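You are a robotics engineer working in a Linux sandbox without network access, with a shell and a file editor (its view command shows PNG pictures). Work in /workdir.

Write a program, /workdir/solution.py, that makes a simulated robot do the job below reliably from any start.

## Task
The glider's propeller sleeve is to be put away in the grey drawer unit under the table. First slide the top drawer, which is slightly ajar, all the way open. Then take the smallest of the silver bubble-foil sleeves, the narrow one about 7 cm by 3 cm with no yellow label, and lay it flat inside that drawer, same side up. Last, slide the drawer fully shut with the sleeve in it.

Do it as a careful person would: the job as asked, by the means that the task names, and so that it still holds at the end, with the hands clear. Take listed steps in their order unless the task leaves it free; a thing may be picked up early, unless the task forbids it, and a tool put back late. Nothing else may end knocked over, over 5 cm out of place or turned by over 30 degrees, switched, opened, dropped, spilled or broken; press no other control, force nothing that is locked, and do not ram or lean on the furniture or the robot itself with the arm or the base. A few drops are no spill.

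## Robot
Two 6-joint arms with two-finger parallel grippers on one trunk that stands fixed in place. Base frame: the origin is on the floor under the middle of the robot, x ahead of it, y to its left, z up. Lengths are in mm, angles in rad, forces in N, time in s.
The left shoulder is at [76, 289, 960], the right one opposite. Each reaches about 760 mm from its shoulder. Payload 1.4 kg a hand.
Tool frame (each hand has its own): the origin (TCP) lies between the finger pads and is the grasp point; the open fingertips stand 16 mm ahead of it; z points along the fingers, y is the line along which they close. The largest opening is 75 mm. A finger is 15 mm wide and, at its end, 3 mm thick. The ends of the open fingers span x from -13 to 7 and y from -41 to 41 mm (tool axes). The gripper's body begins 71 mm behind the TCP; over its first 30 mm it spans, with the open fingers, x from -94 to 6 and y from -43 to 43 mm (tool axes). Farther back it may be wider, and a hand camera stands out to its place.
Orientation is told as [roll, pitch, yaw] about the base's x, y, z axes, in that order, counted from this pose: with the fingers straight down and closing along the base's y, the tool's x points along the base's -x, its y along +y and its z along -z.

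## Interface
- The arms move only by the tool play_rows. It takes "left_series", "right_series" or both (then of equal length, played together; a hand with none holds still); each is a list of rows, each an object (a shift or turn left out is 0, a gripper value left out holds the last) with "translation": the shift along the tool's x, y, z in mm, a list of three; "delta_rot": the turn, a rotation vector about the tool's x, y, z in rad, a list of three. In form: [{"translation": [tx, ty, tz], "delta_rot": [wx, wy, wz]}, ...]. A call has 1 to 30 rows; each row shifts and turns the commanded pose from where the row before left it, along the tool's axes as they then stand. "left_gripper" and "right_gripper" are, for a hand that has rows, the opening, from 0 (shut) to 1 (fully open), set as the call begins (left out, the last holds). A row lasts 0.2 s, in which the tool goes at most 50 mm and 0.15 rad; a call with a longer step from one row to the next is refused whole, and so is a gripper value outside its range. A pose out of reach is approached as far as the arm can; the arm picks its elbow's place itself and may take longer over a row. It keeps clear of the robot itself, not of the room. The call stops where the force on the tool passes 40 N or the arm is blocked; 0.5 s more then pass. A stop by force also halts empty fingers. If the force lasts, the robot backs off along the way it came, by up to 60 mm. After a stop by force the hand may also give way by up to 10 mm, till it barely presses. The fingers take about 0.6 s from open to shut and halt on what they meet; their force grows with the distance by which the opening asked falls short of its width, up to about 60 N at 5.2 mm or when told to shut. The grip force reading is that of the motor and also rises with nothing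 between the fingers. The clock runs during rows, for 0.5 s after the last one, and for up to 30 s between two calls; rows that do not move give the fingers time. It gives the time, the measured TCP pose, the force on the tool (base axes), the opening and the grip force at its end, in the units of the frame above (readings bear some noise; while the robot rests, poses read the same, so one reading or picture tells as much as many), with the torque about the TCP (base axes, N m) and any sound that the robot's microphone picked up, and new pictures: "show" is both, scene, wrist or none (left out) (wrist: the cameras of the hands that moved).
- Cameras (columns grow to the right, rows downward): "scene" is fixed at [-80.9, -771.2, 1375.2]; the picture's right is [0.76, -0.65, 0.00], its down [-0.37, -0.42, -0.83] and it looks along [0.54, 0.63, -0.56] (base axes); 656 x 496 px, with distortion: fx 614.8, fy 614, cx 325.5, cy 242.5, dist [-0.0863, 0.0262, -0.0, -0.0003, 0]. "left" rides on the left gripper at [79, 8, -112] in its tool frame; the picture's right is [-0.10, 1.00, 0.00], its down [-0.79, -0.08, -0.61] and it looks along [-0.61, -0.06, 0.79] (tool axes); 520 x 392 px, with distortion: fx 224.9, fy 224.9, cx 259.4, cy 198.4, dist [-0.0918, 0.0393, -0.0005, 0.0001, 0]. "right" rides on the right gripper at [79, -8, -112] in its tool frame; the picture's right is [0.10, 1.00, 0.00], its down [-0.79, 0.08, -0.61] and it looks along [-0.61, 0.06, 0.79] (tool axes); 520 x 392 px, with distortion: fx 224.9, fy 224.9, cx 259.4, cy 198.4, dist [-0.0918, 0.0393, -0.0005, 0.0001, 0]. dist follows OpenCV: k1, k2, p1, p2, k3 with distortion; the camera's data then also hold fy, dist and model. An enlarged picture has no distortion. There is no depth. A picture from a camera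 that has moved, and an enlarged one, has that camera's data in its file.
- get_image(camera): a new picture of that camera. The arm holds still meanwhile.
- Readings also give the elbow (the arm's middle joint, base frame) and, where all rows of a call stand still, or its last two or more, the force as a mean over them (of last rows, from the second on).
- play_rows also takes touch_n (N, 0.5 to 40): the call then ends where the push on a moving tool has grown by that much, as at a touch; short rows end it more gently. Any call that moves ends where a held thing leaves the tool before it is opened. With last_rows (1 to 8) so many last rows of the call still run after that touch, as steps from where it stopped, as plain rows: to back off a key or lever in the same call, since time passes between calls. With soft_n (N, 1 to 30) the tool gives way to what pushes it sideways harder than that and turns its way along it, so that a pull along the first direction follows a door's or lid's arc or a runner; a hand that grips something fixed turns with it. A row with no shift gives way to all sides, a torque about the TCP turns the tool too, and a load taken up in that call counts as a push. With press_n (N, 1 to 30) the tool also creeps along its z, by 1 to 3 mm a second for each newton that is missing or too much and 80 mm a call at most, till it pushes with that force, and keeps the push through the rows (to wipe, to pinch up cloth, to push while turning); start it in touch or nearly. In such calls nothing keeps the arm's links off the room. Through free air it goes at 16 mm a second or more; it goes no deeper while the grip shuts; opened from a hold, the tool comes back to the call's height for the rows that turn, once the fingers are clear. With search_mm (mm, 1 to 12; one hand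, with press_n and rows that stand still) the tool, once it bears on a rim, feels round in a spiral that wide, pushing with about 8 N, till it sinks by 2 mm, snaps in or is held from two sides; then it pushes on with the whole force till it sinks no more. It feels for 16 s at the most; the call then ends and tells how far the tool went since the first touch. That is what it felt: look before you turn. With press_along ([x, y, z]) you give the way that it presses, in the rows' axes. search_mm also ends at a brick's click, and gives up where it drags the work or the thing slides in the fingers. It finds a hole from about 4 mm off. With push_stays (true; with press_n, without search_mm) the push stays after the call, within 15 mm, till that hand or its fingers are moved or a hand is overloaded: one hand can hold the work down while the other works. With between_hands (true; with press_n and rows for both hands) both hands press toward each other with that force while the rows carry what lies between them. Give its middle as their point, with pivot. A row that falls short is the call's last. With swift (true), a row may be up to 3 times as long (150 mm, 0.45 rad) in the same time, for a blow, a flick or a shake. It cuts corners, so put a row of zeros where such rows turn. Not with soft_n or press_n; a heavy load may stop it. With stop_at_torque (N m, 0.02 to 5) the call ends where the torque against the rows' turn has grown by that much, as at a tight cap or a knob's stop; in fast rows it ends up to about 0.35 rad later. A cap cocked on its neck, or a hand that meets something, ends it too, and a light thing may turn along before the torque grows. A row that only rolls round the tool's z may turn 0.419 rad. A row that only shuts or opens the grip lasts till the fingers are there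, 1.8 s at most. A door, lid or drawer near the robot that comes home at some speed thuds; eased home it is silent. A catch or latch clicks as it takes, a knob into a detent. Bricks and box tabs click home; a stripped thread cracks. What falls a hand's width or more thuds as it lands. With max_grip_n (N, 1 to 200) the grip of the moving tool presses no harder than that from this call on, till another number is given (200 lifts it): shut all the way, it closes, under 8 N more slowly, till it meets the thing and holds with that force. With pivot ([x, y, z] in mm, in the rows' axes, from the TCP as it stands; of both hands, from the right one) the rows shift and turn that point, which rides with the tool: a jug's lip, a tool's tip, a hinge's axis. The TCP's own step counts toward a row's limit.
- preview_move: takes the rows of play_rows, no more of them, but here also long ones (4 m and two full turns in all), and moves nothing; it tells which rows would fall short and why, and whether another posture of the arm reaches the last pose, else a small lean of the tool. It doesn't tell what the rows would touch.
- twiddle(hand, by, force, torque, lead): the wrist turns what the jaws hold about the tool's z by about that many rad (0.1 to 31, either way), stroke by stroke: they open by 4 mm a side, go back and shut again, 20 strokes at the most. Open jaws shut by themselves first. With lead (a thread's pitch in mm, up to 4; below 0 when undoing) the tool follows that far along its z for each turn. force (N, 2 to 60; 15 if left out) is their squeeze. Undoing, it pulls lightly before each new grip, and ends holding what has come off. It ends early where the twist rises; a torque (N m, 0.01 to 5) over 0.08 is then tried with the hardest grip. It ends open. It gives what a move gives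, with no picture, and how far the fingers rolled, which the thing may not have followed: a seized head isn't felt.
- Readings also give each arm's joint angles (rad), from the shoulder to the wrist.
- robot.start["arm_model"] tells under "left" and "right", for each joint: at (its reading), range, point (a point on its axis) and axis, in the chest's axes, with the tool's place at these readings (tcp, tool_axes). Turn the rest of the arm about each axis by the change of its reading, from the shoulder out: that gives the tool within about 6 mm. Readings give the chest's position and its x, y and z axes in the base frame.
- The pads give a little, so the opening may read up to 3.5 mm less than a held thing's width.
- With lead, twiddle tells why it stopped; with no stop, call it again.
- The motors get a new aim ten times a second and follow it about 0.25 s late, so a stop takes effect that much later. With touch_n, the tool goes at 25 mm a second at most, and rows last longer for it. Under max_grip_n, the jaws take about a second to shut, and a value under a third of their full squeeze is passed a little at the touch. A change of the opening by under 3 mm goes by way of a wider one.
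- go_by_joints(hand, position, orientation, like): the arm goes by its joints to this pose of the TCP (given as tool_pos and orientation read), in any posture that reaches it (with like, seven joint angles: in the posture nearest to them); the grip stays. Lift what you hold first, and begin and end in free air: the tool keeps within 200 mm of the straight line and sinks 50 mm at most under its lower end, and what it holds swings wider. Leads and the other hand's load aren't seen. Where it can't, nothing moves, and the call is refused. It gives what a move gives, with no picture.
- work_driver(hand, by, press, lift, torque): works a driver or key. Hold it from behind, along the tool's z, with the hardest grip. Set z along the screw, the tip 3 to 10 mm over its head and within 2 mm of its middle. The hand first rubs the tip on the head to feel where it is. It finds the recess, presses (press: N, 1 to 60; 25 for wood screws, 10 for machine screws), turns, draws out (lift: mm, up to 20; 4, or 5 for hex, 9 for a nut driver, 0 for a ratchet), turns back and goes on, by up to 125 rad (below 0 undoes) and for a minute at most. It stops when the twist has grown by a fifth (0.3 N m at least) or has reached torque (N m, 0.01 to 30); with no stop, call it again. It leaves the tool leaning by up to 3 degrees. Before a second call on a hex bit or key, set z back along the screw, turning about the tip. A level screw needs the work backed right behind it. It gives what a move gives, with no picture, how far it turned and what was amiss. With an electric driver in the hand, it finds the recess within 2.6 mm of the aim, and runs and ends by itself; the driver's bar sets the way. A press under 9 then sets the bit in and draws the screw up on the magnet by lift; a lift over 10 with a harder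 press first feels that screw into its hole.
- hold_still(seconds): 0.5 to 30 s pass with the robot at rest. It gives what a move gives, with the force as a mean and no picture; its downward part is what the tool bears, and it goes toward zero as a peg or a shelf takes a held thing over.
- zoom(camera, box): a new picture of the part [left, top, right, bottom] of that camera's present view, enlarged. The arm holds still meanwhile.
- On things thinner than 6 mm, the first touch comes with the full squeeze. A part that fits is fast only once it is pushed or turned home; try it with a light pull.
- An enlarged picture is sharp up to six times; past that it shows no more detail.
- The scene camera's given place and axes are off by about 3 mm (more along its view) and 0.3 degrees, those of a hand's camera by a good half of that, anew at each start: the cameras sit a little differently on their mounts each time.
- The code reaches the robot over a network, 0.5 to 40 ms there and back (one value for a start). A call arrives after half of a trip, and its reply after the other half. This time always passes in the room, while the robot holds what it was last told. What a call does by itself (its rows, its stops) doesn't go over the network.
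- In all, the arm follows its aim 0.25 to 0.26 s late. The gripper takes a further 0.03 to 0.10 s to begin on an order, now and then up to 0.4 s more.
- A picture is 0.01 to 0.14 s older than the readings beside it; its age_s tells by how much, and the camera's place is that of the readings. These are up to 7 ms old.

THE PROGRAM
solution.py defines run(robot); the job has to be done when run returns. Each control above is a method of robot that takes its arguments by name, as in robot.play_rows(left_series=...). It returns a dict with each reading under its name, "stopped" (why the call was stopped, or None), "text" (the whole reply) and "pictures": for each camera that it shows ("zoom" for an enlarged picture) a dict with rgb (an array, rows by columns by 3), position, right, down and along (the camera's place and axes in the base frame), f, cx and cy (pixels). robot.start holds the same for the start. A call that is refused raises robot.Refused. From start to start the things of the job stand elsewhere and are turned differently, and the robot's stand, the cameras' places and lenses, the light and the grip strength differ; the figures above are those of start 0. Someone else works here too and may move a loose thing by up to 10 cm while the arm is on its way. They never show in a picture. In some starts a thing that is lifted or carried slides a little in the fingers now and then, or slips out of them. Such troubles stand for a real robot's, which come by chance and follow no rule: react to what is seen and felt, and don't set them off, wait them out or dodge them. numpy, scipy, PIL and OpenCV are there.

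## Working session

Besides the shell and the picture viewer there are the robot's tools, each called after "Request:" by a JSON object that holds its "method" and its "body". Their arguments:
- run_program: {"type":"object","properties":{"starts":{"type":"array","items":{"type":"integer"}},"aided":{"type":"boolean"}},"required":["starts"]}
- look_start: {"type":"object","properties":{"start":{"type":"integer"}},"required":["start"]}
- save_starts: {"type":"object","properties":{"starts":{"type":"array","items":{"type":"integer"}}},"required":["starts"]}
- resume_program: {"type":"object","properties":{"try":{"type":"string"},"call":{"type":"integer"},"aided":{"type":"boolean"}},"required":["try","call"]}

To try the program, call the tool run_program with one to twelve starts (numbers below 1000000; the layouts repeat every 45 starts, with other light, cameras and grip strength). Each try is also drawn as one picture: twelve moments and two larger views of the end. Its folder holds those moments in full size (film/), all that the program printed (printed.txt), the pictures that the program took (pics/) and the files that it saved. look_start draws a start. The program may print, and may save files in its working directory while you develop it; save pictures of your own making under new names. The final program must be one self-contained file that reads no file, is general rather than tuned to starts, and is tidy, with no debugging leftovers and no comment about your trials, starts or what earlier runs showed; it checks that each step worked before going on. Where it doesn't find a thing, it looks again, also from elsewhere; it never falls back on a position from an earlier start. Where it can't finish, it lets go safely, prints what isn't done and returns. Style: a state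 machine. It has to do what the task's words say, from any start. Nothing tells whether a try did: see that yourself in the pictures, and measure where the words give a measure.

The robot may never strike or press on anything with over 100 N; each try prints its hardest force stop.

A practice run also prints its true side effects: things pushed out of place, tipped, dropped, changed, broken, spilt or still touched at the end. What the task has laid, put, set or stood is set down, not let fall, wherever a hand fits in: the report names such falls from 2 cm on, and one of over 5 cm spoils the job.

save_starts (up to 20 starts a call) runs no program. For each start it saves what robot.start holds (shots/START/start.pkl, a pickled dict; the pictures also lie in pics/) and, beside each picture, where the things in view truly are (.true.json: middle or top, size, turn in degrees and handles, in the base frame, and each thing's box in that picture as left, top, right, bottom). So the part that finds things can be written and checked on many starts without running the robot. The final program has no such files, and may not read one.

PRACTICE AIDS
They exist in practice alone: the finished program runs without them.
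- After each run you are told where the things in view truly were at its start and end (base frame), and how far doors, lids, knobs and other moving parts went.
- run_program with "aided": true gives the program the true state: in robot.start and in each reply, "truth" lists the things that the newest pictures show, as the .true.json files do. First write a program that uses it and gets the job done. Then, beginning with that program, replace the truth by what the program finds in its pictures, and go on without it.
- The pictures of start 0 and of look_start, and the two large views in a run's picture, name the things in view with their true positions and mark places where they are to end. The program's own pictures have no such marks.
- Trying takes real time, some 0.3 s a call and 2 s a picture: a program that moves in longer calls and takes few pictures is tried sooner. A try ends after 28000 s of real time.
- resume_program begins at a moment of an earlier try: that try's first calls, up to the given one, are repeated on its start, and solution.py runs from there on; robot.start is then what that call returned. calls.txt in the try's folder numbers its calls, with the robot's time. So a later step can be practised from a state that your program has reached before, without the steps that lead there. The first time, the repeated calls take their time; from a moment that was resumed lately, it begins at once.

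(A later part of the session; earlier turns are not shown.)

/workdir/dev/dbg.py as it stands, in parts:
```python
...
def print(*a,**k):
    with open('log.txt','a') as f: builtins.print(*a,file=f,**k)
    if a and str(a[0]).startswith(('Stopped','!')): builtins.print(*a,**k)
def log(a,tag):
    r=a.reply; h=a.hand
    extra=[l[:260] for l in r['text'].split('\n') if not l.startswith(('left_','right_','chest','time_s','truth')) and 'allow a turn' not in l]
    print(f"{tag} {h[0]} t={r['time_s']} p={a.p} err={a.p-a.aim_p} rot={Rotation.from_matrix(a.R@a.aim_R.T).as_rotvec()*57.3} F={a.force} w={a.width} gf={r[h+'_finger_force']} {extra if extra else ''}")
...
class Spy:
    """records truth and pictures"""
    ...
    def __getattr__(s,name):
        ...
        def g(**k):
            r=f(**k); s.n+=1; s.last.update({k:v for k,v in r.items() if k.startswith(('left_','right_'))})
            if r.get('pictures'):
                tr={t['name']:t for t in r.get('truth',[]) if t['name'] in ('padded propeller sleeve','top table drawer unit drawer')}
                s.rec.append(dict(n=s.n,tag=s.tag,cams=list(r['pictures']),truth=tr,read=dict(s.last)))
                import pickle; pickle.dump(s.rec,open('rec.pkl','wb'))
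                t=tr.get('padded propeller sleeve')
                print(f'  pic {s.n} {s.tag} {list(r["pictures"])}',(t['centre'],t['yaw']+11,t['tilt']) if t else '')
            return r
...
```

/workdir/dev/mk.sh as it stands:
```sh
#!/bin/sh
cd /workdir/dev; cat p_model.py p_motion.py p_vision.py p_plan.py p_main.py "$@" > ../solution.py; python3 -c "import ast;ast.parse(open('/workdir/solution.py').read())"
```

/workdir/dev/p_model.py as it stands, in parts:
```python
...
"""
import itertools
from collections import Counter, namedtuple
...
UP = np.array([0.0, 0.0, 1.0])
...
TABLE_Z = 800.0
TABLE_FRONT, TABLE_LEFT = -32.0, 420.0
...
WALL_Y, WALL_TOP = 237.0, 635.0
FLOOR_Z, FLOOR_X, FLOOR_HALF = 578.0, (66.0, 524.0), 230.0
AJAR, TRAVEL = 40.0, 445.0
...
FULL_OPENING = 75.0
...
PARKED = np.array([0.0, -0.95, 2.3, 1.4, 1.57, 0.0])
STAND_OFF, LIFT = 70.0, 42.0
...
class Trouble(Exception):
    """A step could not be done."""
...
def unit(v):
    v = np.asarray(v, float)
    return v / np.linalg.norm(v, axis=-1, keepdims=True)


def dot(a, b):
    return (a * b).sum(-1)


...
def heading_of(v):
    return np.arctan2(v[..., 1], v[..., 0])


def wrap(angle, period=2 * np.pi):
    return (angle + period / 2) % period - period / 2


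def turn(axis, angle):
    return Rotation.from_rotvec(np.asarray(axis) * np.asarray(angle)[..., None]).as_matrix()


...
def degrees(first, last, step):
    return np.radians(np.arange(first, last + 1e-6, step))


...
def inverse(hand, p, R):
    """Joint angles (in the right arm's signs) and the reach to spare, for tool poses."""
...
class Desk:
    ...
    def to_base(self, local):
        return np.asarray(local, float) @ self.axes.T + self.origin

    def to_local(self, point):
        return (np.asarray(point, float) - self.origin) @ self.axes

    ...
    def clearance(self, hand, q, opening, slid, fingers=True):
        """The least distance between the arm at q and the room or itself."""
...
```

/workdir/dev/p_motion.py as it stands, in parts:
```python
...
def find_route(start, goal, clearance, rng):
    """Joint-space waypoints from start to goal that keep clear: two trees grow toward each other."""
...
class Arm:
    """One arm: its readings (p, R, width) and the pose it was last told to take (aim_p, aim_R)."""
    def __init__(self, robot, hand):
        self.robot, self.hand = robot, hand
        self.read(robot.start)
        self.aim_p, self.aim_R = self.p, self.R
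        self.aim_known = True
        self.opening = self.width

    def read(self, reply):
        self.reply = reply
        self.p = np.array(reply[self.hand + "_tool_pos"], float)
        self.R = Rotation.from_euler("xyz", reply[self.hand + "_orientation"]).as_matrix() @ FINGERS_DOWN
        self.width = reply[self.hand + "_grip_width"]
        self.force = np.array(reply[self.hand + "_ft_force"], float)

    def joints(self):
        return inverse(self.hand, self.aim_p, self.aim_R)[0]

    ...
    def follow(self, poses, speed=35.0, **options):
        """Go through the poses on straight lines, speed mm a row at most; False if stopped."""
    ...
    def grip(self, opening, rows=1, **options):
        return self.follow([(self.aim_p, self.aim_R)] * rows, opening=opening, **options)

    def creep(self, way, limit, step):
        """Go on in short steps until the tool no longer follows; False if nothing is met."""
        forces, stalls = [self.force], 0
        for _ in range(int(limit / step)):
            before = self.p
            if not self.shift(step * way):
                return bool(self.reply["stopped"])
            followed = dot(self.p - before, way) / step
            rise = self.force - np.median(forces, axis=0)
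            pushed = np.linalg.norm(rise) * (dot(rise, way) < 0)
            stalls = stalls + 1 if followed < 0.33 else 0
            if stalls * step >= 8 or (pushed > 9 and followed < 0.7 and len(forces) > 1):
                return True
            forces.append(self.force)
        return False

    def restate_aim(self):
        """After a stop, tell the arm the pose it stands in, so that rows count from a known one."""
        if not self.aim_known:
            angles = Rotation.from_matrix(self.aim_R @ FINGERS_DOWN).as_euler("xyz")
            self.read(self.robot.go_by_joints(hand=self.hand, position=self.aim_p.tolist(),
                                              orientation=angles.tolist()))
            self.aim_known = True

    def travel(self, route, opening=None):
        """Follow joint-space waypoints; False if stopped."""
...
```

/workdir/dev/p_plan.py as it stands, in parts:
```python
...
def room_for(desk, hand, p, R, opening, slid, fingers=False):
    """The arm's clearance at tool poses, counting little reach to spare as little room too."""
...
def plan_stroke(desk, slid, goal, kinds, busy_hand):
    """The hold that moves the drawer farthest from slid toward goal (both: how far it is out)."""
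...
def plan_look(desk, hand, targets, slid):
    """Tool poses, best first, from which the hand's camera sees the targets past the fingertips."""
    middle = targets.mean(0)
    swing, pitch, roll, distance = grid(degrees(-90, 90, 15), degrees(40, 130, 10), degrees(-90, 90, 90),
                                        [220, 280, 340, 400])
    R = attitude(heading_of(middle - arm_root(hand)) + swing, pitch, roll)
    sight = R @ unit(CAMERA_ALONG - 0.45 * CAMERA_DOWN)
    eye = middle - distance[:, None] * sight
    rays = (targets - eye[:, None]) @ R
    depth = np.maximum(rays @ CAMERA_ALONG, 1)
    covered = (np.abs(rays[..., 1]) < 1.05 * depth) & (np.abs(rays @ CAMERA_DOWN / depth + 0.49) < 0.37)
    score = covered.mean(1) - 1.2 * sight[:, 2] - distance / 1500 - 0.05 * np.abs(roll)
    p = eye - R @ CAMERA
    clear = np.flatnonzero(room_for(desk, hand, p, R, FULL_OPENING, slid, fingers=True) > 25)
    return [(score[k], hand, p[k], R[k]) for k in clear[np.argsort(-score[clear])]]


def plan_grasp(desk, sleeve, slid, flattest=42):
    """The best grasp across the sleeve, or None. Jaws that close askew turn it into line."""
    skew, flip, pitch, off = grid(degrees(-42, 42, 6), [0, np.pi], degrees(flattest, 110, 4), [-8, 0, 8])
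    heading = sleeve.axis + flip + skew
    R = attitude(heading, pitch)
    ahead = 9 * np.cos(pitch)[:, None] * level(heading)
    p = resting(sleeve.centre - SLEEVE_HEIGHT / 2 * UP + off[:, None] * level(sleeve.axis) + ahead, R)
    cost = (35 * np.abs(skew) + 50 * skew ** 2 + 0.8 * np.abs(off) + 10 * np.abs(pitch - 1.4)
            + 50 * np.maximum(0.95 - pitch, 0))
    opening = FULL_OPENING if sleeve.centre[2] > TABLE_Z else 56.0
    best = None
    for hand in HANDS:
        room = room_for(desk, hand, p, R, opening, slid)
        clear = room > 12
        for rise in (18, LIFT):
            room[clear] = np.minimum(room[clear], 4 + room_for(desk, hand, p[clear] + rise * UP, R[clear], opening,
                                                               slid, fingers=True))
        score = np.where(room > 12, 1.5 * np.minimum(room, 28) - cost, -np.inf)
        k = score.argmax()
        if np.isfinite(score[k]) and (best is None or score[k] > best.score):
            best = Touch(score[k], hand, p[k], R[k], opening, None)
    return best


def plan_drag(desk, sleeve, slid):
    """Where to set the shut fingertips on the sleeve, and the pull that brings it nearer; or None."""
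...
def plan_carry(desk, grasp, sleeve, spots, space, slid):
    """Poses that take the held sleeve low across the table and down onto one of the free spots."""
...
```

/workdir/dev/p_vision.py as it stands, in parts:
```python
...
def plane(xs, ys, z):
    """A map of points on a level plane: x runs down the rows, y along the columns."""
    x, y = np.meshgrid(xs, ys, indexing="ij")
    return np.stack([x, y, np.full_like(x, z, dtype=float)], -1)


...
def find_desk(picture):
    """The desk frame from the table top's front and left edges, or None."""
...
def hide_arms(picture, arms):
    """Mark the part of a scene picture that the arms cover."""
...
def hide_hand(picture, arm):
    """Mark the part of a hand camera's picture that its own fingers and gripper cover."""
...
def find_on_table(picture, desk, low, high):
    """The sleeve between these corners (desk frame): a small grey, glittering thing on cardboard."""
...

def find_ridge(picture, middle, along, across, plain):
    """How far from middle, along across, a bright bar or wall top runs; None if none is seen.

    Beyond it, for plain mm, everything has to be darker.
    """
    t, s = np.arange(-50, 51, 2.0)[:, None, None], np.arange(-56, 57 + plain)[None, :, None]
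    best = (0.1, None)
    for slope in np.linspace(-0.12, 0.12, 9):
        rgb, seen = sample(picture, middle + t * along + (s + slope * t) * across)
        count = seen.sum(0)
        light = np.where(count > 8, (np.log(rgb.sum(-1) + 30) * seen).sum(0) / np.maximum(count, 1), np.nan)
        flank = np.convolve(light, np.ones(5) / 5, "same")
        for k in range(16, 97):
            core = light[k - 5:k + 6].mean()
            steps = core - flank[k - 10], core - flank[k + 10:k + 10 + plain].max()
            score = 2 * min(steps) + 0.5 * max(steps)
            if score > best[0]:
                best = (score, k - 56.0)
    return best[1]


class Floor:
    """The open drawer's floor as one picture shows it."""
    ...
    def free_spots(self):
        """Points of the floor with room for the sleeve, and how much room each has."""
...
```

```bash
cd /workdir/dev; cat > p_main.py <<'E'


# ------------------------------------------------------------------------------- state machine

class Job:
    """Each state is a method that does one step, checks it and returns the next state."""

    def __init__(self, robot):
        self.robot = robot
        self.arms = {hand: Arm(robot, hand) for hand in HANDS}
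        self.arm = None
        self.rng = np.random.default_rng(0)
        self.desk = self.floor = self.sleeve = self.touch = None
        self.spots = self.space = None
        self.slid = AJAR
        self.holding = False
        self.todo = ["open the drawer", "lay the sleeve in the drawer", "shut the drawer"]

    def run(self):
        state, visits = self.survey, Counter()
        try:
            while state:
                visits[state.__name__] += 1
                if visits[state.__name__] > 15:
                    raise Trouble(f"the step '{state.__name__}' keeps failing")
                state = state()
        except (Trouble, self.robot.Refused) as trouble:
            print(f"Stopped: {trouble}. Not done: {'; '.join(self.todo) or 'park the arm'}.")
            self.let_go()

    # Moving

    def go(self, p, R, opening=None):
        self.go_joints(inverse(self.arm.hand, p, R)[0], opening)

    def go_joints(self, goal, opening=None):
        arm = self.arm
        for _ in range(3):
            arm.restate_aim()
            width = max(arm.opening, opening or 0)
            route = find_route(arm.joints(), goal, lambda q: self.desk.clearance(arm.hand, q, width, self.slid),
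                               self.rng)
            if arm.travel(route, opening):
                return
        raise Trouble("the arm is held up on its way")

    def park(self):
        if self.arm:
            self.go_joints(PARKED)
        self.arm = None

    def use(self, hand):
        if self.arm and self.arm.hand != hand:
            self.park()
        self.arm = self.arms[hand]
        return self.arm

    def let_go(self):
        """Set down whatever is held, open the hand and take it away."""
        with contextlib.suppress(Trouble, self.robot.Refused):
            if self.holding:
                self.arm.creep(-UP, 320, 8)
            if self.arm:
                self.arm.grip(max(self.arm.opening, 45), rows=2)
                self.arm.shift(-45 * self.arm.aim_R[:, 2], 10)
            self.park()

    def move_drawer(self, goal, kinds):
        """One stroke toward goal; True once the drawer has come to its end there."""
        stroke = plan_stroke(self.desk, self.slid, goal, kinds, self.arm and self.arm.hand)
        arm = self.use(stroke.hand)
        way = self.desk.inward * (1 if goal == 0 else -1)
        self.go(stroke.p + stroke.back, stroke.R, stroke.opening)
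        hold = stroke.p if stroke.kind == "panel" else self.see_hold(stroke)
        arrived = arm.follow([(hold + stroke.back, stroke.R), (hold, stroke.R)], 12)
        if arrived and stroke.kind != "panel":
            arm.grip(0, max_grip_n=25)
            arrived = 7 < arm.width < 19
            arm.shift(arrived * dot(arm.p - arm.aim_p, stroke.R[:, 1]) * stroke.R[:, 1])
        ended = False
        if arrived:
            start = arm.p
            arm.clicked = False
            free = arm.shift(max(abs(stroke.end - self.slid) - 32 * stroke.last, 0) * way, 14)
            ended = not free or (stroke.last and arm.creep(way, 80, 4.0 if goal else 2.5, until_click=not goal))
            self.slid = np.clip(self.slid + dot(start - arm.p, self.desk.inward), 0, TRAVEL + 6)
            arm.shift(-0.7 * dot(arm.aim_p - arm.p, way) * way)
        arm.grip(stroke.opening)
        arm.shift(stroke.back, 15)
        return ended and abs(self.slid - goal) < 32

    # Seeing

    def picture(self, camera):
        picture = self.robot.get_image(camera=camera)["pictures"][camera]
        return hide_arms(picture, self.arms.values()) if camera == "scene" else hide_hand(picture, self.arms[camera])

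    def views(self, local_targets, count):
        """Hand-camera pictures of these points (desk frame), each from another place."""
        targets = self.desk.to_base(local_targets.reshape(-1, 3))
        looks = [(score + 0.3 * (self.arms[hand] is self.arm), hand, p, R)
                 for hand in HANDS for score, p, R in plan_look(self.desk, hand, targets, self.slid)]
        for _ in range(count):
            if not looks:
                return
            _, hand, p, R = max(looks, key=lambda look: look[0])
            looks = [look for look in looks if np.linalg.norm(look[2] - p) > 110]
            self.use(hand)
            self.go(p, R, FULL_OPENING)
            yield self.picture(hand)

    def see_hold(self, stroke):
        """Where the hand, standing off from the handle or the drawer's wall, sees it."""
        desk = self.desk
        if stroke.kind == "handle":
            along, across, plain = desk.axes[:, 1], stroke.R[:, 1] * np.sign(stroke.R[2, 1]), 25
            middle = stroke.p
        else:
            along, across, plain = desk.inward, -desk.axes[:, 1] * np.sign(desk.to_local(stroke.p)[1]), 2
            middle = stroke.p + (WALL_TOP - stroke.p[2]) * UP
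        for aside in (0, -25, 25):
            if aside:
                self.arm.follow([(stroke.p + stroke.back + 0.4 * aside * across, stroke.R)], 10)
            off = find_ridge(self.picture(stroke.hand), middle + aside * across, along, across, plain)
            if off is not None:
                return stroke.p + (aside + off) * across
        raise Trouble(f"the drawer's {stroke.kind} is not in sight")

    def sight(self, picture, near, within, least=0.6):
        """The sleeve within so many mm of a point on the table or in the drawer, or None."""
        if near[2] < TABLE_Z:
            floor = Floor(picture, self.desk, self.slid)
            found = floor.find_sleeve()
        else:
            local = self.desk.to_local(near)
            found = find_on_table(picture, self.desk, local - within, local + within)
        return found if found and found.score > least and np.abs(found.centre - near).max() < 1.5 * within else None

    # States

    def survey(self):
        """Fold both arms out of the way and find the table."""
        for arm in self.arms.values():
            arm.travel([arm.joints(), PARKED])
        for camera in ("scene", "scene", "left", "right"):
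            self.desk = find_desk(self.picture(camera))
            if self.desk:
                return self.open_drawer
        raise Trouble("the table is not in sight")

    def open_drawer(self):
        if not self.move_drawer(TRAVEL, ("handle", "wall")):
            return self.open_drawer
        self.slid -= 6
        self.todo.pop(0)
        return self.inspect_drawer

    def inspect_drawer(self):
        """Look into the open drawer for room."""
        for picture in self.views(plane(np.arange(130, 351, 55) - self.slid, np.arange(-200, 201, 50), FLOOR_Z), 4):
            self.floor = Floor(picture, self.desk, self.slid)
            self.spots, self.space = self.floor.free_spots()
            if len(self.spots) >= 20:
                return self.find_sleeve
        raise Trouble("no room is seen in the drawer")

    def find_sleeve(self):
        """Search the table: with the scene camera, then with the hands' cameras."""
        self.park()
        strip = np.array([TABLE_FRONT - 15, -330]), np.array([280, TABLE_LEFT + 15])
        pictures = itertools.chain(
            (self.picture("scene") for _ in range(2)),
            *(self.views(plane([0, 70, 140], y + np.arange(-120, 121, 60), TABLE_Z), 2) for y in (280, 60, -160)))
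        for picture in pictures:
            self.sleeve = find_on_table(picture, self.desk, *strip)
            if self.sleeve and self.sleeve.score > 0.66:
                return self.approach
        raise Trouble("the sleeve is not in sight")

    def approach(self):
        """Bring a hand over the sleeve and aim it by what its own camera sees."""
        desk, expected = self.desk, self.sleeve
        touch = (plan_grasp(desk, expected, self.slid, 42) or plan_drag(desk, expected, self.slid)
                 or plan_grasp(desk, expected, self.slid, 14))
        if touch is None:
            raise Trouble("the sleeve is out of reach")
        self.use(touch.hand)
        self.go(touch.p + LIFT * UP, touch.R, touch.opening)
        far = self.sight(self.picture("scene"), expected.centre, 120, 0.66) if expected.centre[2] > TABLE_Z else None
        close = self.sight(self.picture(touch.hand), expected.centre, 120)
        self.sleeve = fuse(close, far)
        if self.sleeve is None:
            return self.find_sleeve
        shift, swing = self.sleeve.centre - expected.centre, wrap(self.sleeve.axis - expected.axis, np.pi)
        self.touch = touch._replace(p=touch.p + shift, R=turn(UP, swing * (touch.pull is None)) @ touch.R)
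        if np.linalg.norm(shift) > 30 or abs(swing) > 0.35:
            return self.approach
        if room_for(desk, touch.hand, self.touch.p[None], self.touch.R, touch.opening, self.slid)[0] < 5:
            return self.approach
        return self.pick_up if touch.pull is None else self.drag

    def drag(self):
        """Draw the sleeve nearer under the shut fingertips."""
        arm, touch = self.arm, self.touch
        arm.follow([(touch.p + LIFT * UP, touch.R), (touch.p + 5 * UP, touch.R)], 8)
        arm.creep(-UP, 45, 5)
        arm.shift(touch.pull, 10)
        arm.follow([(touch.p + touch.pull + LIFT * UP, touch.R)], 10)
        self.sleeve = self.sight(self.picture(touch.hand), self.sleeve.centre + touch.pull / 2, 150)
        return self.approach if self.sleeve else self.find_sleeve

    def pick_up(self):
        arm, touch = self.arm, self.touch
        arm.follow([(touch.p + LIFT * UP, touch.R), (touch.p, touch.R)], 8)
        arm.creep(-UP, 40, 5)
        seen = self.sight(self.picture(touch.hand), self.sleeve.centre, 100)
        if seen and np.linalg.norm(seen.centre - self.sleeve.centre) > 35:
            arm.follow([(touch.p + LIFT * UP, touch.R)], 10)
            self.sleeve = seen
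            return self.approach
        arm.grip(0, max_grip_n=10)
        if not 12 < arm.width < 33:
            arm.grip(touch.opening)
        arm.follow([(touch.p + LIFT * UP, touch.R)], 10)
        self.holding = 12 < arm.width < 33
        return self.lay_down if self.holding else self.approach

    def lay_down(self):
        arm = self.arm
        path = plan_carry(self.desk, self.touch, self.sleeve, self.spots, self.space, self.slid)
        if path is None:
            raise Trouble("there is no way into the drawer for the sleeve")
        p, R = path[-1]
        arm.follow(path[:-1], 22)
        arm.follow(path[-1:], 8)
        arm.creep(-UP, 45, 5)
        arm.grip(50, rows=2)
        self.holding = False
        arm.follow([(p + 70 * UP, R)], 10)
        self.sleeve = self.sight(self.picture(arm.hand), p, 50)
        if self.sleeve is None:
            raise Trouble("the sleeve is not seen in the drawer")
        self.todo.pop(0)
        return self.shut_drawer

    def shut_drawer(self):
        if not self.move_drawer(0.0, ("panel", "wall")):
            return self.shut_drawer
        self.slid = 0.0
        self.todo.pop(0)
        return self.finish

    def finish(self):
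        self.park()


def run(robot):
    Job(robot).run()
E
python3 - <<'E'
m=open('p_model.py').read()
m=m.replace("import itertools","import contextlib\nimport itertools")
open('p_model.py','w').write(m)
m=open('p_motion.py').read()
m=m.replace('''        self.force = np.array(reply[self.hand + "_ft_force"], float)
''','''        self.force = np.array(reply[self.hand + "_ft_force"], float)
        self.clicked |= "click" in reply.get("text", "")
''')
m=m.replace('''        self.robot, self.hand = robot, hand
''','''        self.robot, self.hand = robot, hand
        self.clicked = False
''')
m=m.replace("def creep(self, way, limit, step):","def creep(self, way, limit, step, until_click=False):")
m=m.replace('''            before = self.p
''','''            if until_click and self.clicked:
                return True
            before = self.p
''')
open('p_motion.py','w').write(m)
p=open('p_plan.py').read()
p=p.replace("[(score[k], hand, p[k], R[k]) for","[(score[k], p[k], R[k]) for").replace("flattest=42","flattest")
open('p_plan.py','w').write(p)
v=open('p_vision.py').read()
v=v.replace('''def find_ridge(''','''def fuse(close, far):
    """One sighting from a hand camera's and the scene camera's: a flat view tells range poorly."""
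    if close is None or far is None or np.linalg.norm(close.centre - far.centre) > 50:
        return close or far
    ray = close.centre - close.eye
    ahead = unit(ray * [1, 1, 0])
    doubt = (5 * dot(ray, ahead) / ray[2]) ** 2
    return close._replace(centre=close.centre + doubt / (doubt + 12 ** 2) * dot(far.centre - close.centre, ahead) * ahead)


def find_ridge(''')
open('p_vision.py','w').write(v)
E
cat > aid.py <<'E'

def _wrap_state(name):
    f=getattr(Job,name)
    def g(self,*a):
        print('==',name,f'slid {self.slid:.0f}'); self.robot.tag=name; self.robot.job=self
        self.robot.trail.append(name[:4]+name.split('_')[-1][:1])
        r=f(self,*a); return r
    g.__name__=name; setattr(Job,name,g)
_play=Arm.play
def play(self,rows,opening=None,**o):
    r=_play(self,rows,opening,**o)
    log(self,f'  {len(rows)}r')
    if self.reply['stopped']: self.robot.trail.append('[STOP '+str(self.reply['stopped'])[:40]+']')
    elif not r: self.robot.trail.append('[short]')
    if 'heard' in self.reply['text']: self.robot.trail.append('<'+self.reply['text'].split('heard')[1].split('\n')[0][2:14]+'>')
    return r
Arm.play=play
def _tap(name,fmt):
    f=globals()[name]
    def g(*a,**k):
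        r=f(*a,**k); print('   ',name,fmt(r,*a) if r is not None else None); return r
    globals()[name]=g
_pr=lambda R:f'head {np.degrees(heading_of(R[:,2])):.0f} pitch {np.degrees(np.arcsin(-R[2,2])):.0f} roll {np.degrees(np.arctan2(R[2,1],-R[2,0])):.0f}'
_tap('find_desk',lambda r,*a:f'{r.origin} {np.degrees(r.yaw):.1f}')
_tap('find_ridge',lambda r,*a:r)
_tap('match_sleeve',lambda r,*a:f'{r.score:.2f} {r.centre} {np.degrees(r.axis):.0f} elev {np.degrees(np.arcsin(unit(r.eye-r.centre)[2])):.0f}')
_tap('fuse',lambda r,*a:f'{r.centre}')
_tap('plan_stroke',lambda r,*a:f'{r.kind} {r.hand} {a[1]:.0f}->{r.end:.0f} {r.last} {_pr(r.R)}')
_tap('plan_grasp',lambda r,*a:f'{r.hand} {r.p} {_pr(r.R)}')
_tap('plan_drag',lambda r,*a:f'{r.hand} {r.p} {_pr(r.R)} pull {r.pull}')
_tap('plan_carry',lambda r,*a:f'{len(a[3])} spots; {a[0].to_local(r[-1][0])+[a[5],0,0]} {_pr(r[-1][1])}')
_sh=Job.see_hold
def see_hold(self,stroke):
    t=self.robot.tag; self.robot.tag='hold_'+stroke.kind; r=_sh(self,stroke); self.robot.tag=t; return r
Job.see_hold=see_hold
for n in [k for k in list(vars(Job))[list(vars(Job)).index('survey'):] if callable(getattr(Job,k)) and not k.startswith('_')]: _wrap_state(n)
def run(robot):
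    s=Spy(robot); s.trail=[]
    try: Job(s).run()
    finally: print('!',' '.join(s.trail))
E
sed -i "s/t\['yaw'\]+11,t\['tilt'\]) if t else '')/t['yaw']+15,t['tilt']) if t else '',tr.get('top table drawer unit drawer',{}).get('now',''))/" dbg.py
./mk.sh dbg.py aid.py; wc -l ../solution.py
```

```text
1181 ../solution.py
```

Request:
{"method": "run_program", "body": {"starts": [36,6,9], "aided": true}}

```text
start 36: the program ran to its end; ended at 180 s after 113 calls; force stops 0; side effects: prop sleeve tipped; prop sleeve doesn't lie flat; picture: runs/019_start36/film.png
truly, at the start (base frame, mm): top table drawer unit drawer middle [787.0, -90.0, 588.0], slid to 40.0 (shut 0.0, open 445.0); padded propeller sleeve middle [717.0, 113.0, 804.0], turned 35.0 degrees
truly, at the end (base frame, mm): top table drawer unit drawer middle [391.0, -90.0, 588.0], slid to 436.0 (shut 0.0, open 445.0); padded propeller sleeve middle [684.0, 135.0, 809.0], turned 19.0 degrees; top table drawer unit drawer inside top [452.0, -90.0, 578.0], turned -90.0 degrees
truly, parts that move: top table drawer unit drawer slides from 0 (shut) to 445 (open) mm: 40 at the start, 39.9 to 436 on the way, 436 at the end; second table drawer unit drawer slides from 0 (shut) to 445 (open) mm: 0 at the start, 0 to 0 on the way, 0 at the end; third table drawer unit drawer slides from 0 (shut) to 445 (open) mm: 0 at the start, 0 to 0 on the way, 0 at the end; calibrate button slides from 0 (shut) to 2 (open) mm: -0 at the start, -0 to -0 on the way, -0 at the end; aileron stick turns from -28 (shut) to 28 (open) degrees: -0 at the start, -0 to -0 on the way, -0 at the end; transmitter power switch slides from 0 (shut) to 12 (open) mm: 0 at the start, 0 to 0 on the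 way, 0 at the end; throttle stick turns from -28 (shut) to 28 (open) degrees: -28 at the start, -28 to -28 on the way, -28 at the end; flap switch turns from -18 (shut) to 18 (open) degrees: -18 at the start, -18 to -18 on the way, -18 at the end
Stopped: the sleeve is not in sight. Not done: lay the sleeve in the drawer; shut the drawer.
! survs opend opend opend opend inspd finds appra dragd appra picku appra finds

start 6: the program ran to its end; ended at 384 s after 201 calls; force stops 2, the hardest at 40 N; side effects: none; picture: runs/019_start6/film.png
truly, at the start (base frame, mm): top table drawer unit drawer middle [635.0, -408.0, 588.0], slid to 40.0 (shut 0.0, open 445.0); padded propeller sleeve middle [763.0, -16.0, 804.0], turned 153.0 degrees
truly, at the end (base frame, mm): top table drawer unit drawer middle [348.0, -122.0, 588.0], slid to 445.0 (shut 0.0, open 445.0); padded propeller sleeve middle [768.0, -17.0, 804.0], turned 147.0 degrees; top table drawer unit drawer inside top [391.0, -165.0, 578.0], turned -135.0 degrees
truly, parts that move: top table drawer unit drawer slides from 0 (shut) to 445 (open) mm: 40 at the start, 40 to 445 on the way, 445 at the end; second table drawer unit drawer slides from 0 (shut) to 445 (open) mm: 0 at the start, 0 to 0 on the way, 0 at the end; calibrate button slides from 0 (shut) to 2 (open) mm: -0 at the start, -0 to -0 on the way, -0 at the end; third table drawer unit drawer slides from 0 (shut) to 445 (open) mm: 0 at the start, 0 to 0 on the way, 0 at the end; aileron stick turns from -28 (shut) to 28 (open) degrees: -0 at the start, -0 to -0 on the way, -0 at the end; transmitter power switch slides from 0 (shut) to 12 (open) mm: 0 at the start, 0 to 0 on the way, 0 at the end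; throttle stick turns from -28 (shut) to 28 (open) degrees: -28 at the start, -28 to -28 on the way, -28 at the end; flap switch turns from -18 (shut) to 18 (open) degrees: -18 at the start, -18 to -18 on the way, -18 at the end
Stopped: the step 'approach' keeps failing. Not done: lay the sleeve in the drawer; shut the drawer.
! survs opend opend inspd finds appra dragd [STOP stopped in row 3 (left hand): the force ] appra dragd finds appra appra dragd finds appra dragd finds appra dragd finds appra dragd finds appra dragd finds appra dragd finds appra dragd finds appra dragd finds appra dragd finds appra dragd finds appra dragd [STOP stopped in row 2 (left hand): the force ] appra

start 9: the program ran to its end; ended at 174 s after 119 calls; force stops 0; side effects: none; picture: runs/019_start9/film.png
truly, at the start (base frame, mm): top table drawer unit drawer middle [787.0, -90.0, 588.0], slid to 40.0 (shut 0.0, open 445.0); padded propeller sleeve middle [607.0, 190.0, 804.0], turned -34.0 degrees
truly, at the end (base frame, mm): top table drawer unit drawer middle [827.0, -90.0, 588.0], slid to 0.0 (shut 0.0, open 445.0); padded propeller sleeve middle [847.0, 35.0, 583.0], turned -13.0 degrees; vice screw bar middle [80.0, 655.0, 896.0], turned to -0.0 degrees (shut 0.0, open 200.0); vice jaw middle [80.0, 730.0, 920.0], slid to -0.0 (shut 0.0, open 80.0)
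truly, parts that move: top table drawer unit drawer slides from 0 (shut) to 445 (open) mm: 40 at the start, 0 to 445 on the way, 0 at the end; vice screw bar turns from 0 (shut) to 200 (open) degrees: -0 at the start, -0 to -0 on the way, -0 at the end; vice jaw slides from 0 (shut) to 80 (open) mm: -0 at the start, -0 to -0 on the way, -0 at the end; second table drawer unit drawer slides from 0 (shut) to 445 (open) mm: 0 at the start, 0 to 0 on the way, 0 at the end; third table drawer unit drawer slides from 0 (shut) to 445 (open) mm: 0 at the start, 0 to 0 on the way, 0 at the end; calibrate button slides from 0 (shut) to 2 (open) mm: -0 at the start, -0 to -0 on the way, -0 at the end; throttle stick turns from -28 (shut) to 28 (open) degrees: -28 at the start, -28 to -28 on the way, -28 at the end; transmitter power switch slides from 0 (shut) to 12 (open) mm: 0 at the start, 0 to 0 on the way, 0 at the end
! survs opend opend opend opend inspd finds appra appra appra picku lay_d shutd shutd shutd <click> finif
```

```bash
cd /workdir/runs; awk '/== inspect/{f=1} f' 019_start36/log.txt | cut -c1-190; echo; awk '/== find_sl/{f=1} f' 019_start6/log.txt | head -50 | cut -c1-190; cd ../dev; ls ../runs/019_start36/pics/*.png | xargs -n1 basename | tr '\n' ' '
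```

```text
== inspect_drawer slid 445
  10r r t=85.7 p=[367.2 -87.5 849.2] err=[-1.9 -0.2 -5.8] rot=[-0.3  1.1  0. ] F=[-4.2 -2.5 -1.2] w=74.8 gf=0.1 
  pic 63 inspect_drawer ['right'] ([717.0, 113.0, 804.0], 50.0, 0) 436.0
== find_sleeve slid 445
  17r r t=89.7 p=[ 146.9 -299.   989.1] err=[5.  1.1 2.1] rot=[ 0.  -0.2 -0.2] F=[0.4 1.9 2.2] w=74.8 gf=0.1 
  pic 65 find_sleeve ['scene'] ([717.0, 113.0, 804.0], 50.0, 0) 436.0
    match_sleeve 0.85 [710.7 118.3 804.5] 52 elev 50
== approach slid 445
    plan_grasp None
    plan_drag left [703.1 123.7 821.9] head -36 pitch 54 roll 90 pull [-75.  45.   0.]
  22r l t=95.5 p=[702.  127.4 868.4] err=[-1.1  3.7  4.5] rot=[0.2 0.1 0.7] F=[-13.2   4.7   0. ] w=0.0 gf=42.7 
  pic 67 approach ['scene'] ([717.0, 113.0, 804.0], 50.0, 0) 436.0
    match_sleeve 0.43 [718.2 131.7 804.5] 60 elev 50
  pic 68 approach ['left'] ([717.0, 113.0, 804.0], 50.0, 0) 436.0
    match_sleeve 0.85 [715.2 113.7 804.5] 52 elev 55
    fuse [715.2 113.7 804.5]
== drag slid 445
  6r l t=97.8 p=[710.2 120.7 840.2] err=[ 2.7  1.5 13.3] rot=[-0.1 -1.   0.4] F=[0.  1.  2.3] w=0.0 gf=42.4 
  1r l t=98.5 p=[709.4 121.2 831. ] err=[1.9 2.  9.1] rot=[ 0.  -0.5  0.4] F=[-6.1  2.9  1.8] w=0.0 gf=42.2 
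  1r l t=99.2 p=[710.4 120.6 828.6] err=[ 2.9  1.4 11.7] rot=[-0.1 -0.8  0.4] F=[-1.6 -0.1  1.8] w=0.0 gf=42.4 
  1r l t=100.0 p=[710.5 120.3 824.2] err=[ 3.   1.1 12.3] rot=[-0.1 -0.9  0.4] F=[ 8.  -1.   0.8] w=0.0 gf=42.7 
  1r l t=100.7 p=[710.1 120.6 818.7] err=[ 2.6  1.4 11.8] rot=[-0.1 -0.8  0.4] F=[-1.9  1.3  2.5] w=0.0 gf=42.3 
  1r l t=101.5 p=[712.1 120.1 818.6] err=[ 4.6  0.9 16.7] rot=[-0.2 -1.4  0.4] F=[-0.3  0.   2.4] w=0.0 gf=42.2 
  1r l t=102.2 p=[714.7 119.3 818. ] err=[ 7.2  0.1 21.1] rot=[-0.5 -2.1  0.3] F=[0.3 0.7 2.6] w=0.0 gf=42.0 
  9r l t=104.6 p=[645.2 156.3 809.2] err=[12.7 -7.9 12.3] rot=[-0.7 -3.6 -0.3] F=[ 7.9 -3.7  0. ] w=0.0 gf=42.5 
  7r l t=106.5 p=[630.4 162.3 852.8] err=[ -2.1  -1.9 -11.1] rot=[ 0.4  0.8 -0.2] F=[-0.3 -1.1 -2.4] w=0.0 gf=42.4 
  pic 78 drag ['left'] ([681.0, 128.0, 804.0], 44.0, 0) 436.0
    match_sleeve 0.83 [679.2 136.2 804.5] 45 elev 47
== approach slid 445
    plan_grasp left [674.4 134.4 815.9] head 21 pitch 42 roll 0
  25r l t=112.4 p=[673.9 129.8 863. ] err=[-0.5 -4.6  5.1] rot=[-0.3 -0.3 -0.5] F=[-10.5   3.9  -0.1] w=75.1 gf=0.0 
  pic 80 approach ['scene'] ([681.0, 128.0, 804.0], 44.0, 0) 436.0
    match_sleeve 0.05 [707.9 181.2 804.5] 67 elev 52
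  pic 81 approach ['left'] ([681.0, 128.0, 804.0], 44.0, 0) 436.0
    match_sleeve 0.86 [676.2 130.2 804.5] 45 elev 28
    fuse [676.2 130.2 804.5]
== pick_up slid 445
  7r l t=114.8 p=[673.  127.6 826. ] err=[ 1.6 -0.8 10.1] rot=[-0.4 -0.5 -0.3] F=[-0.7 -0.3  2.1] w=75.1 gf=0.1 
  1r l t=115.5 p=[673.2 127.5 819.8] err=[ 1.8 -0.9  8.9] rot=[-0.4 -0.3 -0.2] F=[-0.1 -0.1  2. ] w=75.1 gf=0.0 
  1r l t=116.3 p=[673.7 127.2 816.5] err=[ 2.3 -1.2 10.6] rot=[-0.4 -0.5 -0.1] F=[ 0.9 -0.4  2. ] w=75.1 gf=0.0 
  1r l t=117.0 p=[674.3 126.9 816. ] err=[ 2.9 -1.5 15.1] rot=[-0.4 -0.8 -0.2] F=[-0.4 -0.3  2.6] w=75.1 gf=0.0 
  1r l t=117.9 p=[675.1 128.  816.2] err=[ 3.7 -0.4 20.3] rot=[-0.1 -1.2  0.1] F=[ 6.  -3.6  3.9] w=75.1 gf=0.2 
  pic 87 pick_up ['left'] ([681.0, 128.0, 804.0], 44.0, 0) 436.0
    match_sleeve 0.82 [681.2 130.7 804.5] 45 elev 10
  1r l t=123.4 p=[677.2 130.2 815. ] err=[ 5.8  1.8 19.1] rot=[ 0.7 -1.9  0.7] F=[ 3.1 -2.6  3. ] w=7.8 gf=52.6 
  1r l t=125.0 p=[677.7 129.9 816.6] err=[ 6.3  1.5 20.7] rot=[ 0.8 -2.   0.7] F=[-0.7  0.2 -0.2] w=75.1 gf=0.0 
  7r l t=127.0 p=[669.2 128.9 844.2] err=[ -2.2   0.5 -13.7] rot=[0.7 1.  0.1] F=[ 0.8 -0.1 -2.8] w=75.1 gf=0.0 
== approach slid 445
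    plan_grasp left [671.4 128.4 815.9] head 21 pitch 42 roll 0
  1r l t=127.7 p=[669.3 128.9 844.2] err=[ -2.1   0.5 -13.7] rot=[0.7 1.  0.1] F=[ 0.8 -0.5 -1.3] w=75.1 gf=0.0 
  pic 92 approach ['scene'] ([684.0, 135.0, 809.0], 34.0, 90) 436.0
    match_sleeve 0.02 [733.3 143.6 804.5] 7 elev 50
  pic 93 approach ['left'] ([684.0, 135.0, 809.0], 34.0, 90) 436.0
    match_sleeve 0.14 [707.8 140.7 804.5] 22 elev 18
    fuse None
== find_sleeve slid 445
  22r l t=133.2 p=[145.7 298.3 989.9] err=[ 3.8 -1.6  2.9] rot=[ 0.4 -0.5  0.3] F=[ 1.2 -0.9  2.5] w=75.1 gf=0.1 
  pic 95 find_sleeve ['scene'] ([684.0, 135.0, 809.0], 34.0, 90) 436.0
    match_sleeve 0.41 [540.8 -49.3 804.5] 90 elev 46
  pic 96 find_sleeve ['scene'] ([684.0, 135.0, 809.0], 34.0, 90) 436.0
    match_sleeve 0.41 [540.8 -49.3 804.5] 90 elev 46
  20r l t=138.9 p=[592.4 187.6 949.1] err=[1.9 0.5 3.3] rot=[-0.4 -0.5 -0.4] F=[2.4 0.6 1.5] w=75.1 gf=0.0 
  pic 98 find_sleeve ['left'] ([684.0, 135.0, 809.0], 34.0, 90) 436.0
    match_sleeve 0.40 [733.8 347.7 804.5] 22 elev 33
  7r l t=141.4 p=[ 525.   254.3 1029.2] err=[ 3.  -2.6 -3.7] rot=[0.  0.3 0.2] F=[-2.2 -0.4 -2.3] w=75.1 gf=0.1 
  pic 100 find_sleeve ['left'] ([684.0, 135.0, 809.0], 34.0, 90) 436.0
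    match_sleeve 0.31 [868.2 108.9 804.5] 172 elev 30
  19r l t=146.4 p=[ 530.4   27.5 1045.5] err=[0.8 0.4 5.6] rot=[-0.3 -0.8 -0. ] F=[-9.1  5.4 -5.5] w=75.1 gf=0.1 
  pic 102 find_sleeve ['left'] ([684.0, 135.0, 809.0], 34.0, 90) 436.0
    match_sleeve 0.25 [868.2 123.9 804.5] -0 elev 36
  13r l t=150.2 p=[567.5  -4.9 940.3] err=[-0.6  0.4  8.6] rot=[-0.4 -0.3  0.4] F=[-3.6  2.4 -0.5] w=75.1 gf=0.1 
  pic 104 find_sleeve ['left'] ([684.0, 135.0, 809.0], 34.0, 90) 436.0
    match_sleeve 0.13 [868.8 347.4 804.5] 7 elev 18
  20r l t=155.3 p=[145.3 299.6 991. ] err=[ 3.4 -0.3  4. ] rot=[ 0.4 -0.5  0.3] F=[ 0.3 -2.5  3. ] w=75.1 gf=0.0 
  18r r t=159.4 p=[ 590.9 -254.4  949.5] err=[ 1.5 -1.3  3.7] rot=[ 0.1 -0.2 -0.1] F=[-7.3 -1.1 -2.2] w=74.8 gf=0.1 
  pic 107 find_sleeve ['right'] ([684.0, 135.0, 809.0], 34.0, 90) 436.0
    match_sleeve 0.12 [ 546.7 -100.3  804.5] 127 elev 47
  18r r t=164.0 p=[ 146.4 -298.3  988.8] err=[4.5 1.8 1.8] rot=[ 0.  -0.3  0.2] F=[ 1.1 -1.7  3.5] w=74.8 gf=0.1 
  28r l t=170.2 p=[ 567.6 -103.2  945.2] err=[0.3 2.6 4.6] rot=[0.1 0.4 0.5] F=[ 0.2 -0.3  1.4] w=75.1 gf=0.2 
  pic 110 find_sleeve ['left'] ([684.0, 135.0, 809.0], 34.0, 90) 436.0
    match_sleeve 0.41 [546.8 -38.8 804.5] 90 elev 74
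Stopped: the sleeve is not in sight. Not done: lay the sleeve in the drawer; shut the drawer.
  2r l t=171.6 p=[ 566.7 -104.2  944.7] err=[-0.6  1.6  4.1] rot=[0.1 0.4 0.4] F=[-3.1  3.5 -0.2] w=75.1 gf=0.0 
  5r l t=173.2 p=[549.3 -79.6 962.5] err=[ 0.5 -2.8 -7. ] rot=[0.5 0.7 0.3] F=[ 6.4 -4.8 -0.4] w=75.1 gf=0.0 
  30r l t=179.8 p=[144.5 296.8 990.7] err=[ 2.6 -3.1  3.7] rot=[-0.2 -0.7 -0.6] F=[ 1.5 -3.9  3.6] w=75.1 gf=0.2 
! survs opend opend opend opend inspd finds appra dragd appra picku appra finds

== find_sleeve slid 445
  20r l t=73.2 p=[146.4 301.5 989. ] err=[4.5 1.6 2. ] rot=[ 0.5 -0.4 -0.5] F=[ 1.2 -1.3  3.1] w=74.9 gf=0.0 
  pic 43 find_sleeve ['scene'] ([763.0, -16.0, 804.0], 168.0, 0) 445.0
    match_sleeve 0.85 [769.9 -19.1 804.5] -15 elev 64
== approach slid 445
    plan_grasp None
    plan_drag left [745.8  -7.4 815.4] head -34 pitch 18 roll 105 pull [-105. -135.    0.]
  27r l t=79.7 p=[745.9  -6.7 860.7] err=[0.1 0.7 3.3] rot=[-0.1  0.6  0.4] F=[-15.    7.7   4.7] w=0.0 gf=14.6 
  pic 45 approach ['scene'] ([763.0, -16.0, 804.0], 168.0, 0) 445.0
    match_sleeve 0.58 [785.8 -22.3 804.5] -15 elev 64
  pic 46 approach ['left'] ([763.0, -16.0, 804.0], 168.0, 0) 445.0
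    match_sleeve 0.81 [765.7 -29.7 804.5] -15 elev 38
    fuse [765.7 -29.7 804.5]
== drag slid 445
  7r l t=82.0 p=[741.7 -19.4 824.3] err=[ 0.2 -1.4  3.9] rot=[ 0.   0.5 -0.3] F=[-9.9  5.6  4.9] w=0.0 gf=14.8 
  1r l t=82.7 p=[743.  -20.  823.9] err=[ 1.5 -2.   8.5] rot=[-0.2 -0.1 -0.2] F=[-9.6  4.9  3.9] w=0.0 gf=15.0 
  1r l t=83.4 p=[743.8 -19.8 823.5] err=[ 2.3 -1.8 13.1] rot=[-0.6 -0.7 -0.3] F=[-3.   1.8  3.2] w=0.0 gf=14.7 
  18r l t=87.5 p=[686.6 -77.3 831.5] err=[50.1 75.7 21.1] rot=[ 0.7 -3.6 10.1] F=[-10.7  25.3   8.6] w=0.0 gf=15.2 
  5r l t=88.5 p=[684.5 -77.4 834.3] err=[ 48.   75.6 -23.1] rot=[ 1.7 -3.3 10.7] F=[-5.5  6.3  3.3] w=0.0 gf=0.0 ['stops so far: 1, the hardest at 40 N', 'stopped in row 3 (left hand): the f
  pic 52 drag ['left'] ([764.0, -17.0, 804.0], 168.0, 0) 445.0
    match_sleeve 0.85 [782.1 -30.3 804.5] -8 elev 28
== approach slid 445
    plan_grasp None
    plan_drag right [743.9 -27.2 817.6] head 0 pitch 26 roll 75 pull [-120. -120.    0.]
  27r l t=95.5 p=[142.7 299.9 989.3] err=[0.8 0.  2.3] rot=[ 0.3 -0.7 -0.2] F=[1.5 1.5 4.5] w=0.0 gf=0.0 ['stops so far: 1, the hardest at 40 N']
  25r r t=101.0 p=[749.1 -33.8 868.4] err=[ 5.2 -6.6  8.8] rot=[-0.4 -0.2 -0.2] F=[-14.1  -6.6   1.9] w=0.0 gf=0.0 ['stops so far: 1, the hardest at 40 N']
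  pic 56 approach ['scene'] ([764.0, -17.0, 804.0], 168.0, 0) 445.0
    match_sleeve 0.84 [770.4 -18.6 804.5] -15 elev 64
  pic 57 approach ['right'] ([764.0, -17.0, 804.0], 168.0, 0) 445.0
    match_sleeve 0.75 [751.3 -14.3 804.5] -15 elev 34
    fuse [756.1 -16.5 804.5]
== drag slid 445
  9r r t=103.7 p=[724.2 -19.  832.8] err=[ 6.3 -5.5 10.2] rot=[-0.3 -0.4 -0.2] F=[-5.1 -2.8  2.8] w=0.0 gf=0.1 ['stops so far: 1, the hardest at 40 N']
  1r r t=104.5 p=[724.8 -18.5 831. ] err=[ 6.9 -5.  13.4] rot=[-0.1 -0.8 -0.2] F=[-2.1 -1.   2.1] w=0.0 gf=0.1 ['stops so far: 1, the hardest at 40 N']
  1r r t=105.2 p=[724.2 -19.  824.8] err=[ 6.3 -5.5 12.2] rot=[-0.2 -0.7 -0.2] F=[-2.3 -1.2  1.4] w=0.0 gf=0.1 ['stops so far: 1, the hardest at 40 N']
  1r r t=105.9 p=[724.  -19.5 819.2] err=[ 6.1 -6.  11.6] rot=[-0.3 -0.5 -0.3] F=[-5.8 -2.5  1.9] w=0.0 gf=0.1 ['stops so far: 1, the hardest at 40 N']
  1r r t=106.6 p=[724.1 -19.3 813.2] err=[ 6.2 -5.8 10.6] rot=[-0.3 -0.5 -0.3] F=[-2.5 -2.1  2.5] w=0.0 gf=0.2 ['stops so far: 1, the hardest at 40 N']
  1r r t=107.3 p=[725.4 -19.6 810.5] err=[ 7.5 -6.1 12.9] rot=[-0.1 -0.8 -0.3] F=[-8.3 -4.2  3.8] w=0.0 gf=0.1 ['stops so far: 1, the hardest at 40 N']
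  1r r t=108.1 p=[726.7 -17.7 810.7] err=[ 8.8 -4.2 18.1] rot=[ 0.2 -1.4 -0.3] F=[-2.1 -1.9  2.3] w=0.0 gf=0.0 ['stops so far: 1, the hardest at 40 N']
  1r r t=108.8 p=[728.  -17.  810.2] err=[10.1 -3.5 22.6] rot=[ 0.5 -2.  -0.3] F=[-6.3 -3.2  3.1] w=0.0 gf=0.0 ['stops so far: 1, the hardest at 40 N']
  17r r t=112.7 p=[ 608.4 -130.4  800.6] err=[10.5  3.1 13. ] rot=[ 1.  -2.5  0. ] F=[ 3.5  2.6 -1.7] w=0.0 gf=0.0 ['stops so far: 1, the hardest at 40 N']
  8r r t=114.8 p=[ 601.7 -136.5  858.5] err=[ 3.8 -3.  -1.1] rot=[ 0.2 -0.1 -0.2] F=[ 2.7  1.8 -3.7] w=0.0 gf=0.1 ['stops so far: 1, the hardest at 40 N']
  pic 68 drag ['right'] ([768.0, -17.0, 804.0], 161.0, 0) 445.0
    match_sleeve 0.46 [782.6 -53.  804.5] -38 elev 15
== find_sleeve slid 445
  21r r t=119.8 p=[ 147.2 -301.2  990.9] err=[ 5.3 -1.1  3.9] rot=[-0.1 -1.2 -0.7] F=[ 1.5 -1.8  1.2] w=0.0 gf=0.1 ['stops so far: 1, the hardest at 40 N']
  pic 70 find_sleeve ['scene'] ([768.0, -17.0, 804.0], 161.0, 0) 445.0
    match_sleeve 0.84 [776.3 -19.1 804.5] -23 elev 64
== approach slid 445
    plan_grasp None
000_left.png 000_right.png 000_scene.png 004_scene.png 007_right.png 018_right.png 030_right.png 064_right.png 077_right.png 080_scene.png 083_scene.png 084_left.png 096_left.png 099_scene.png 100_left.png 106_left.png 112_scene.png 113_left.png 115_scene.png 116_scene.png 118_left.png 121_left.png 123_left.png 126_left.png 130_right.png 134_left.png 
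```

```bash
cd /workdir/dev; python3 - <<'E'
from PIL import Image, ImageDraw
import glob
a=['019_start36/pics/%s.png'%n for n in ('084_left','096_left','100_left','106_left','113_left','118_left')]
b=sorted(glob.glob('/workdir/runs/019_start6/pics/*_left.png')+glob.glob('/workdir/runs/019_start6/pics/*_right.png'))
print([x[-14:] for x in b[:14]])
fs=['/workdir/runs/'+x for x in a]+b[5:8]
W=Image.new('RGB',(520*3,392*3))
for i,f in enumerate(fs):
    im=Image.open(f).convert('RGB'); ImageDraw.Draw(im).text((3,3),f[14:],fill=(0,255,255)); W.paste(im,((i%3)*520,(i//3)*392))
W.save('/tmp/a.png')
E
```

```text
['s/000_left.png', '/000_right.png', '/007_right.png', 's/022_left.png', 's/051_left.png', 's/058_left.png', 's/065_left.png', '/072_right.png', '/085_right.png', 's/092_left.png', 's/097_left.png', 's/104_left.png', 's/109_left.png', 's/116_left.png']
```

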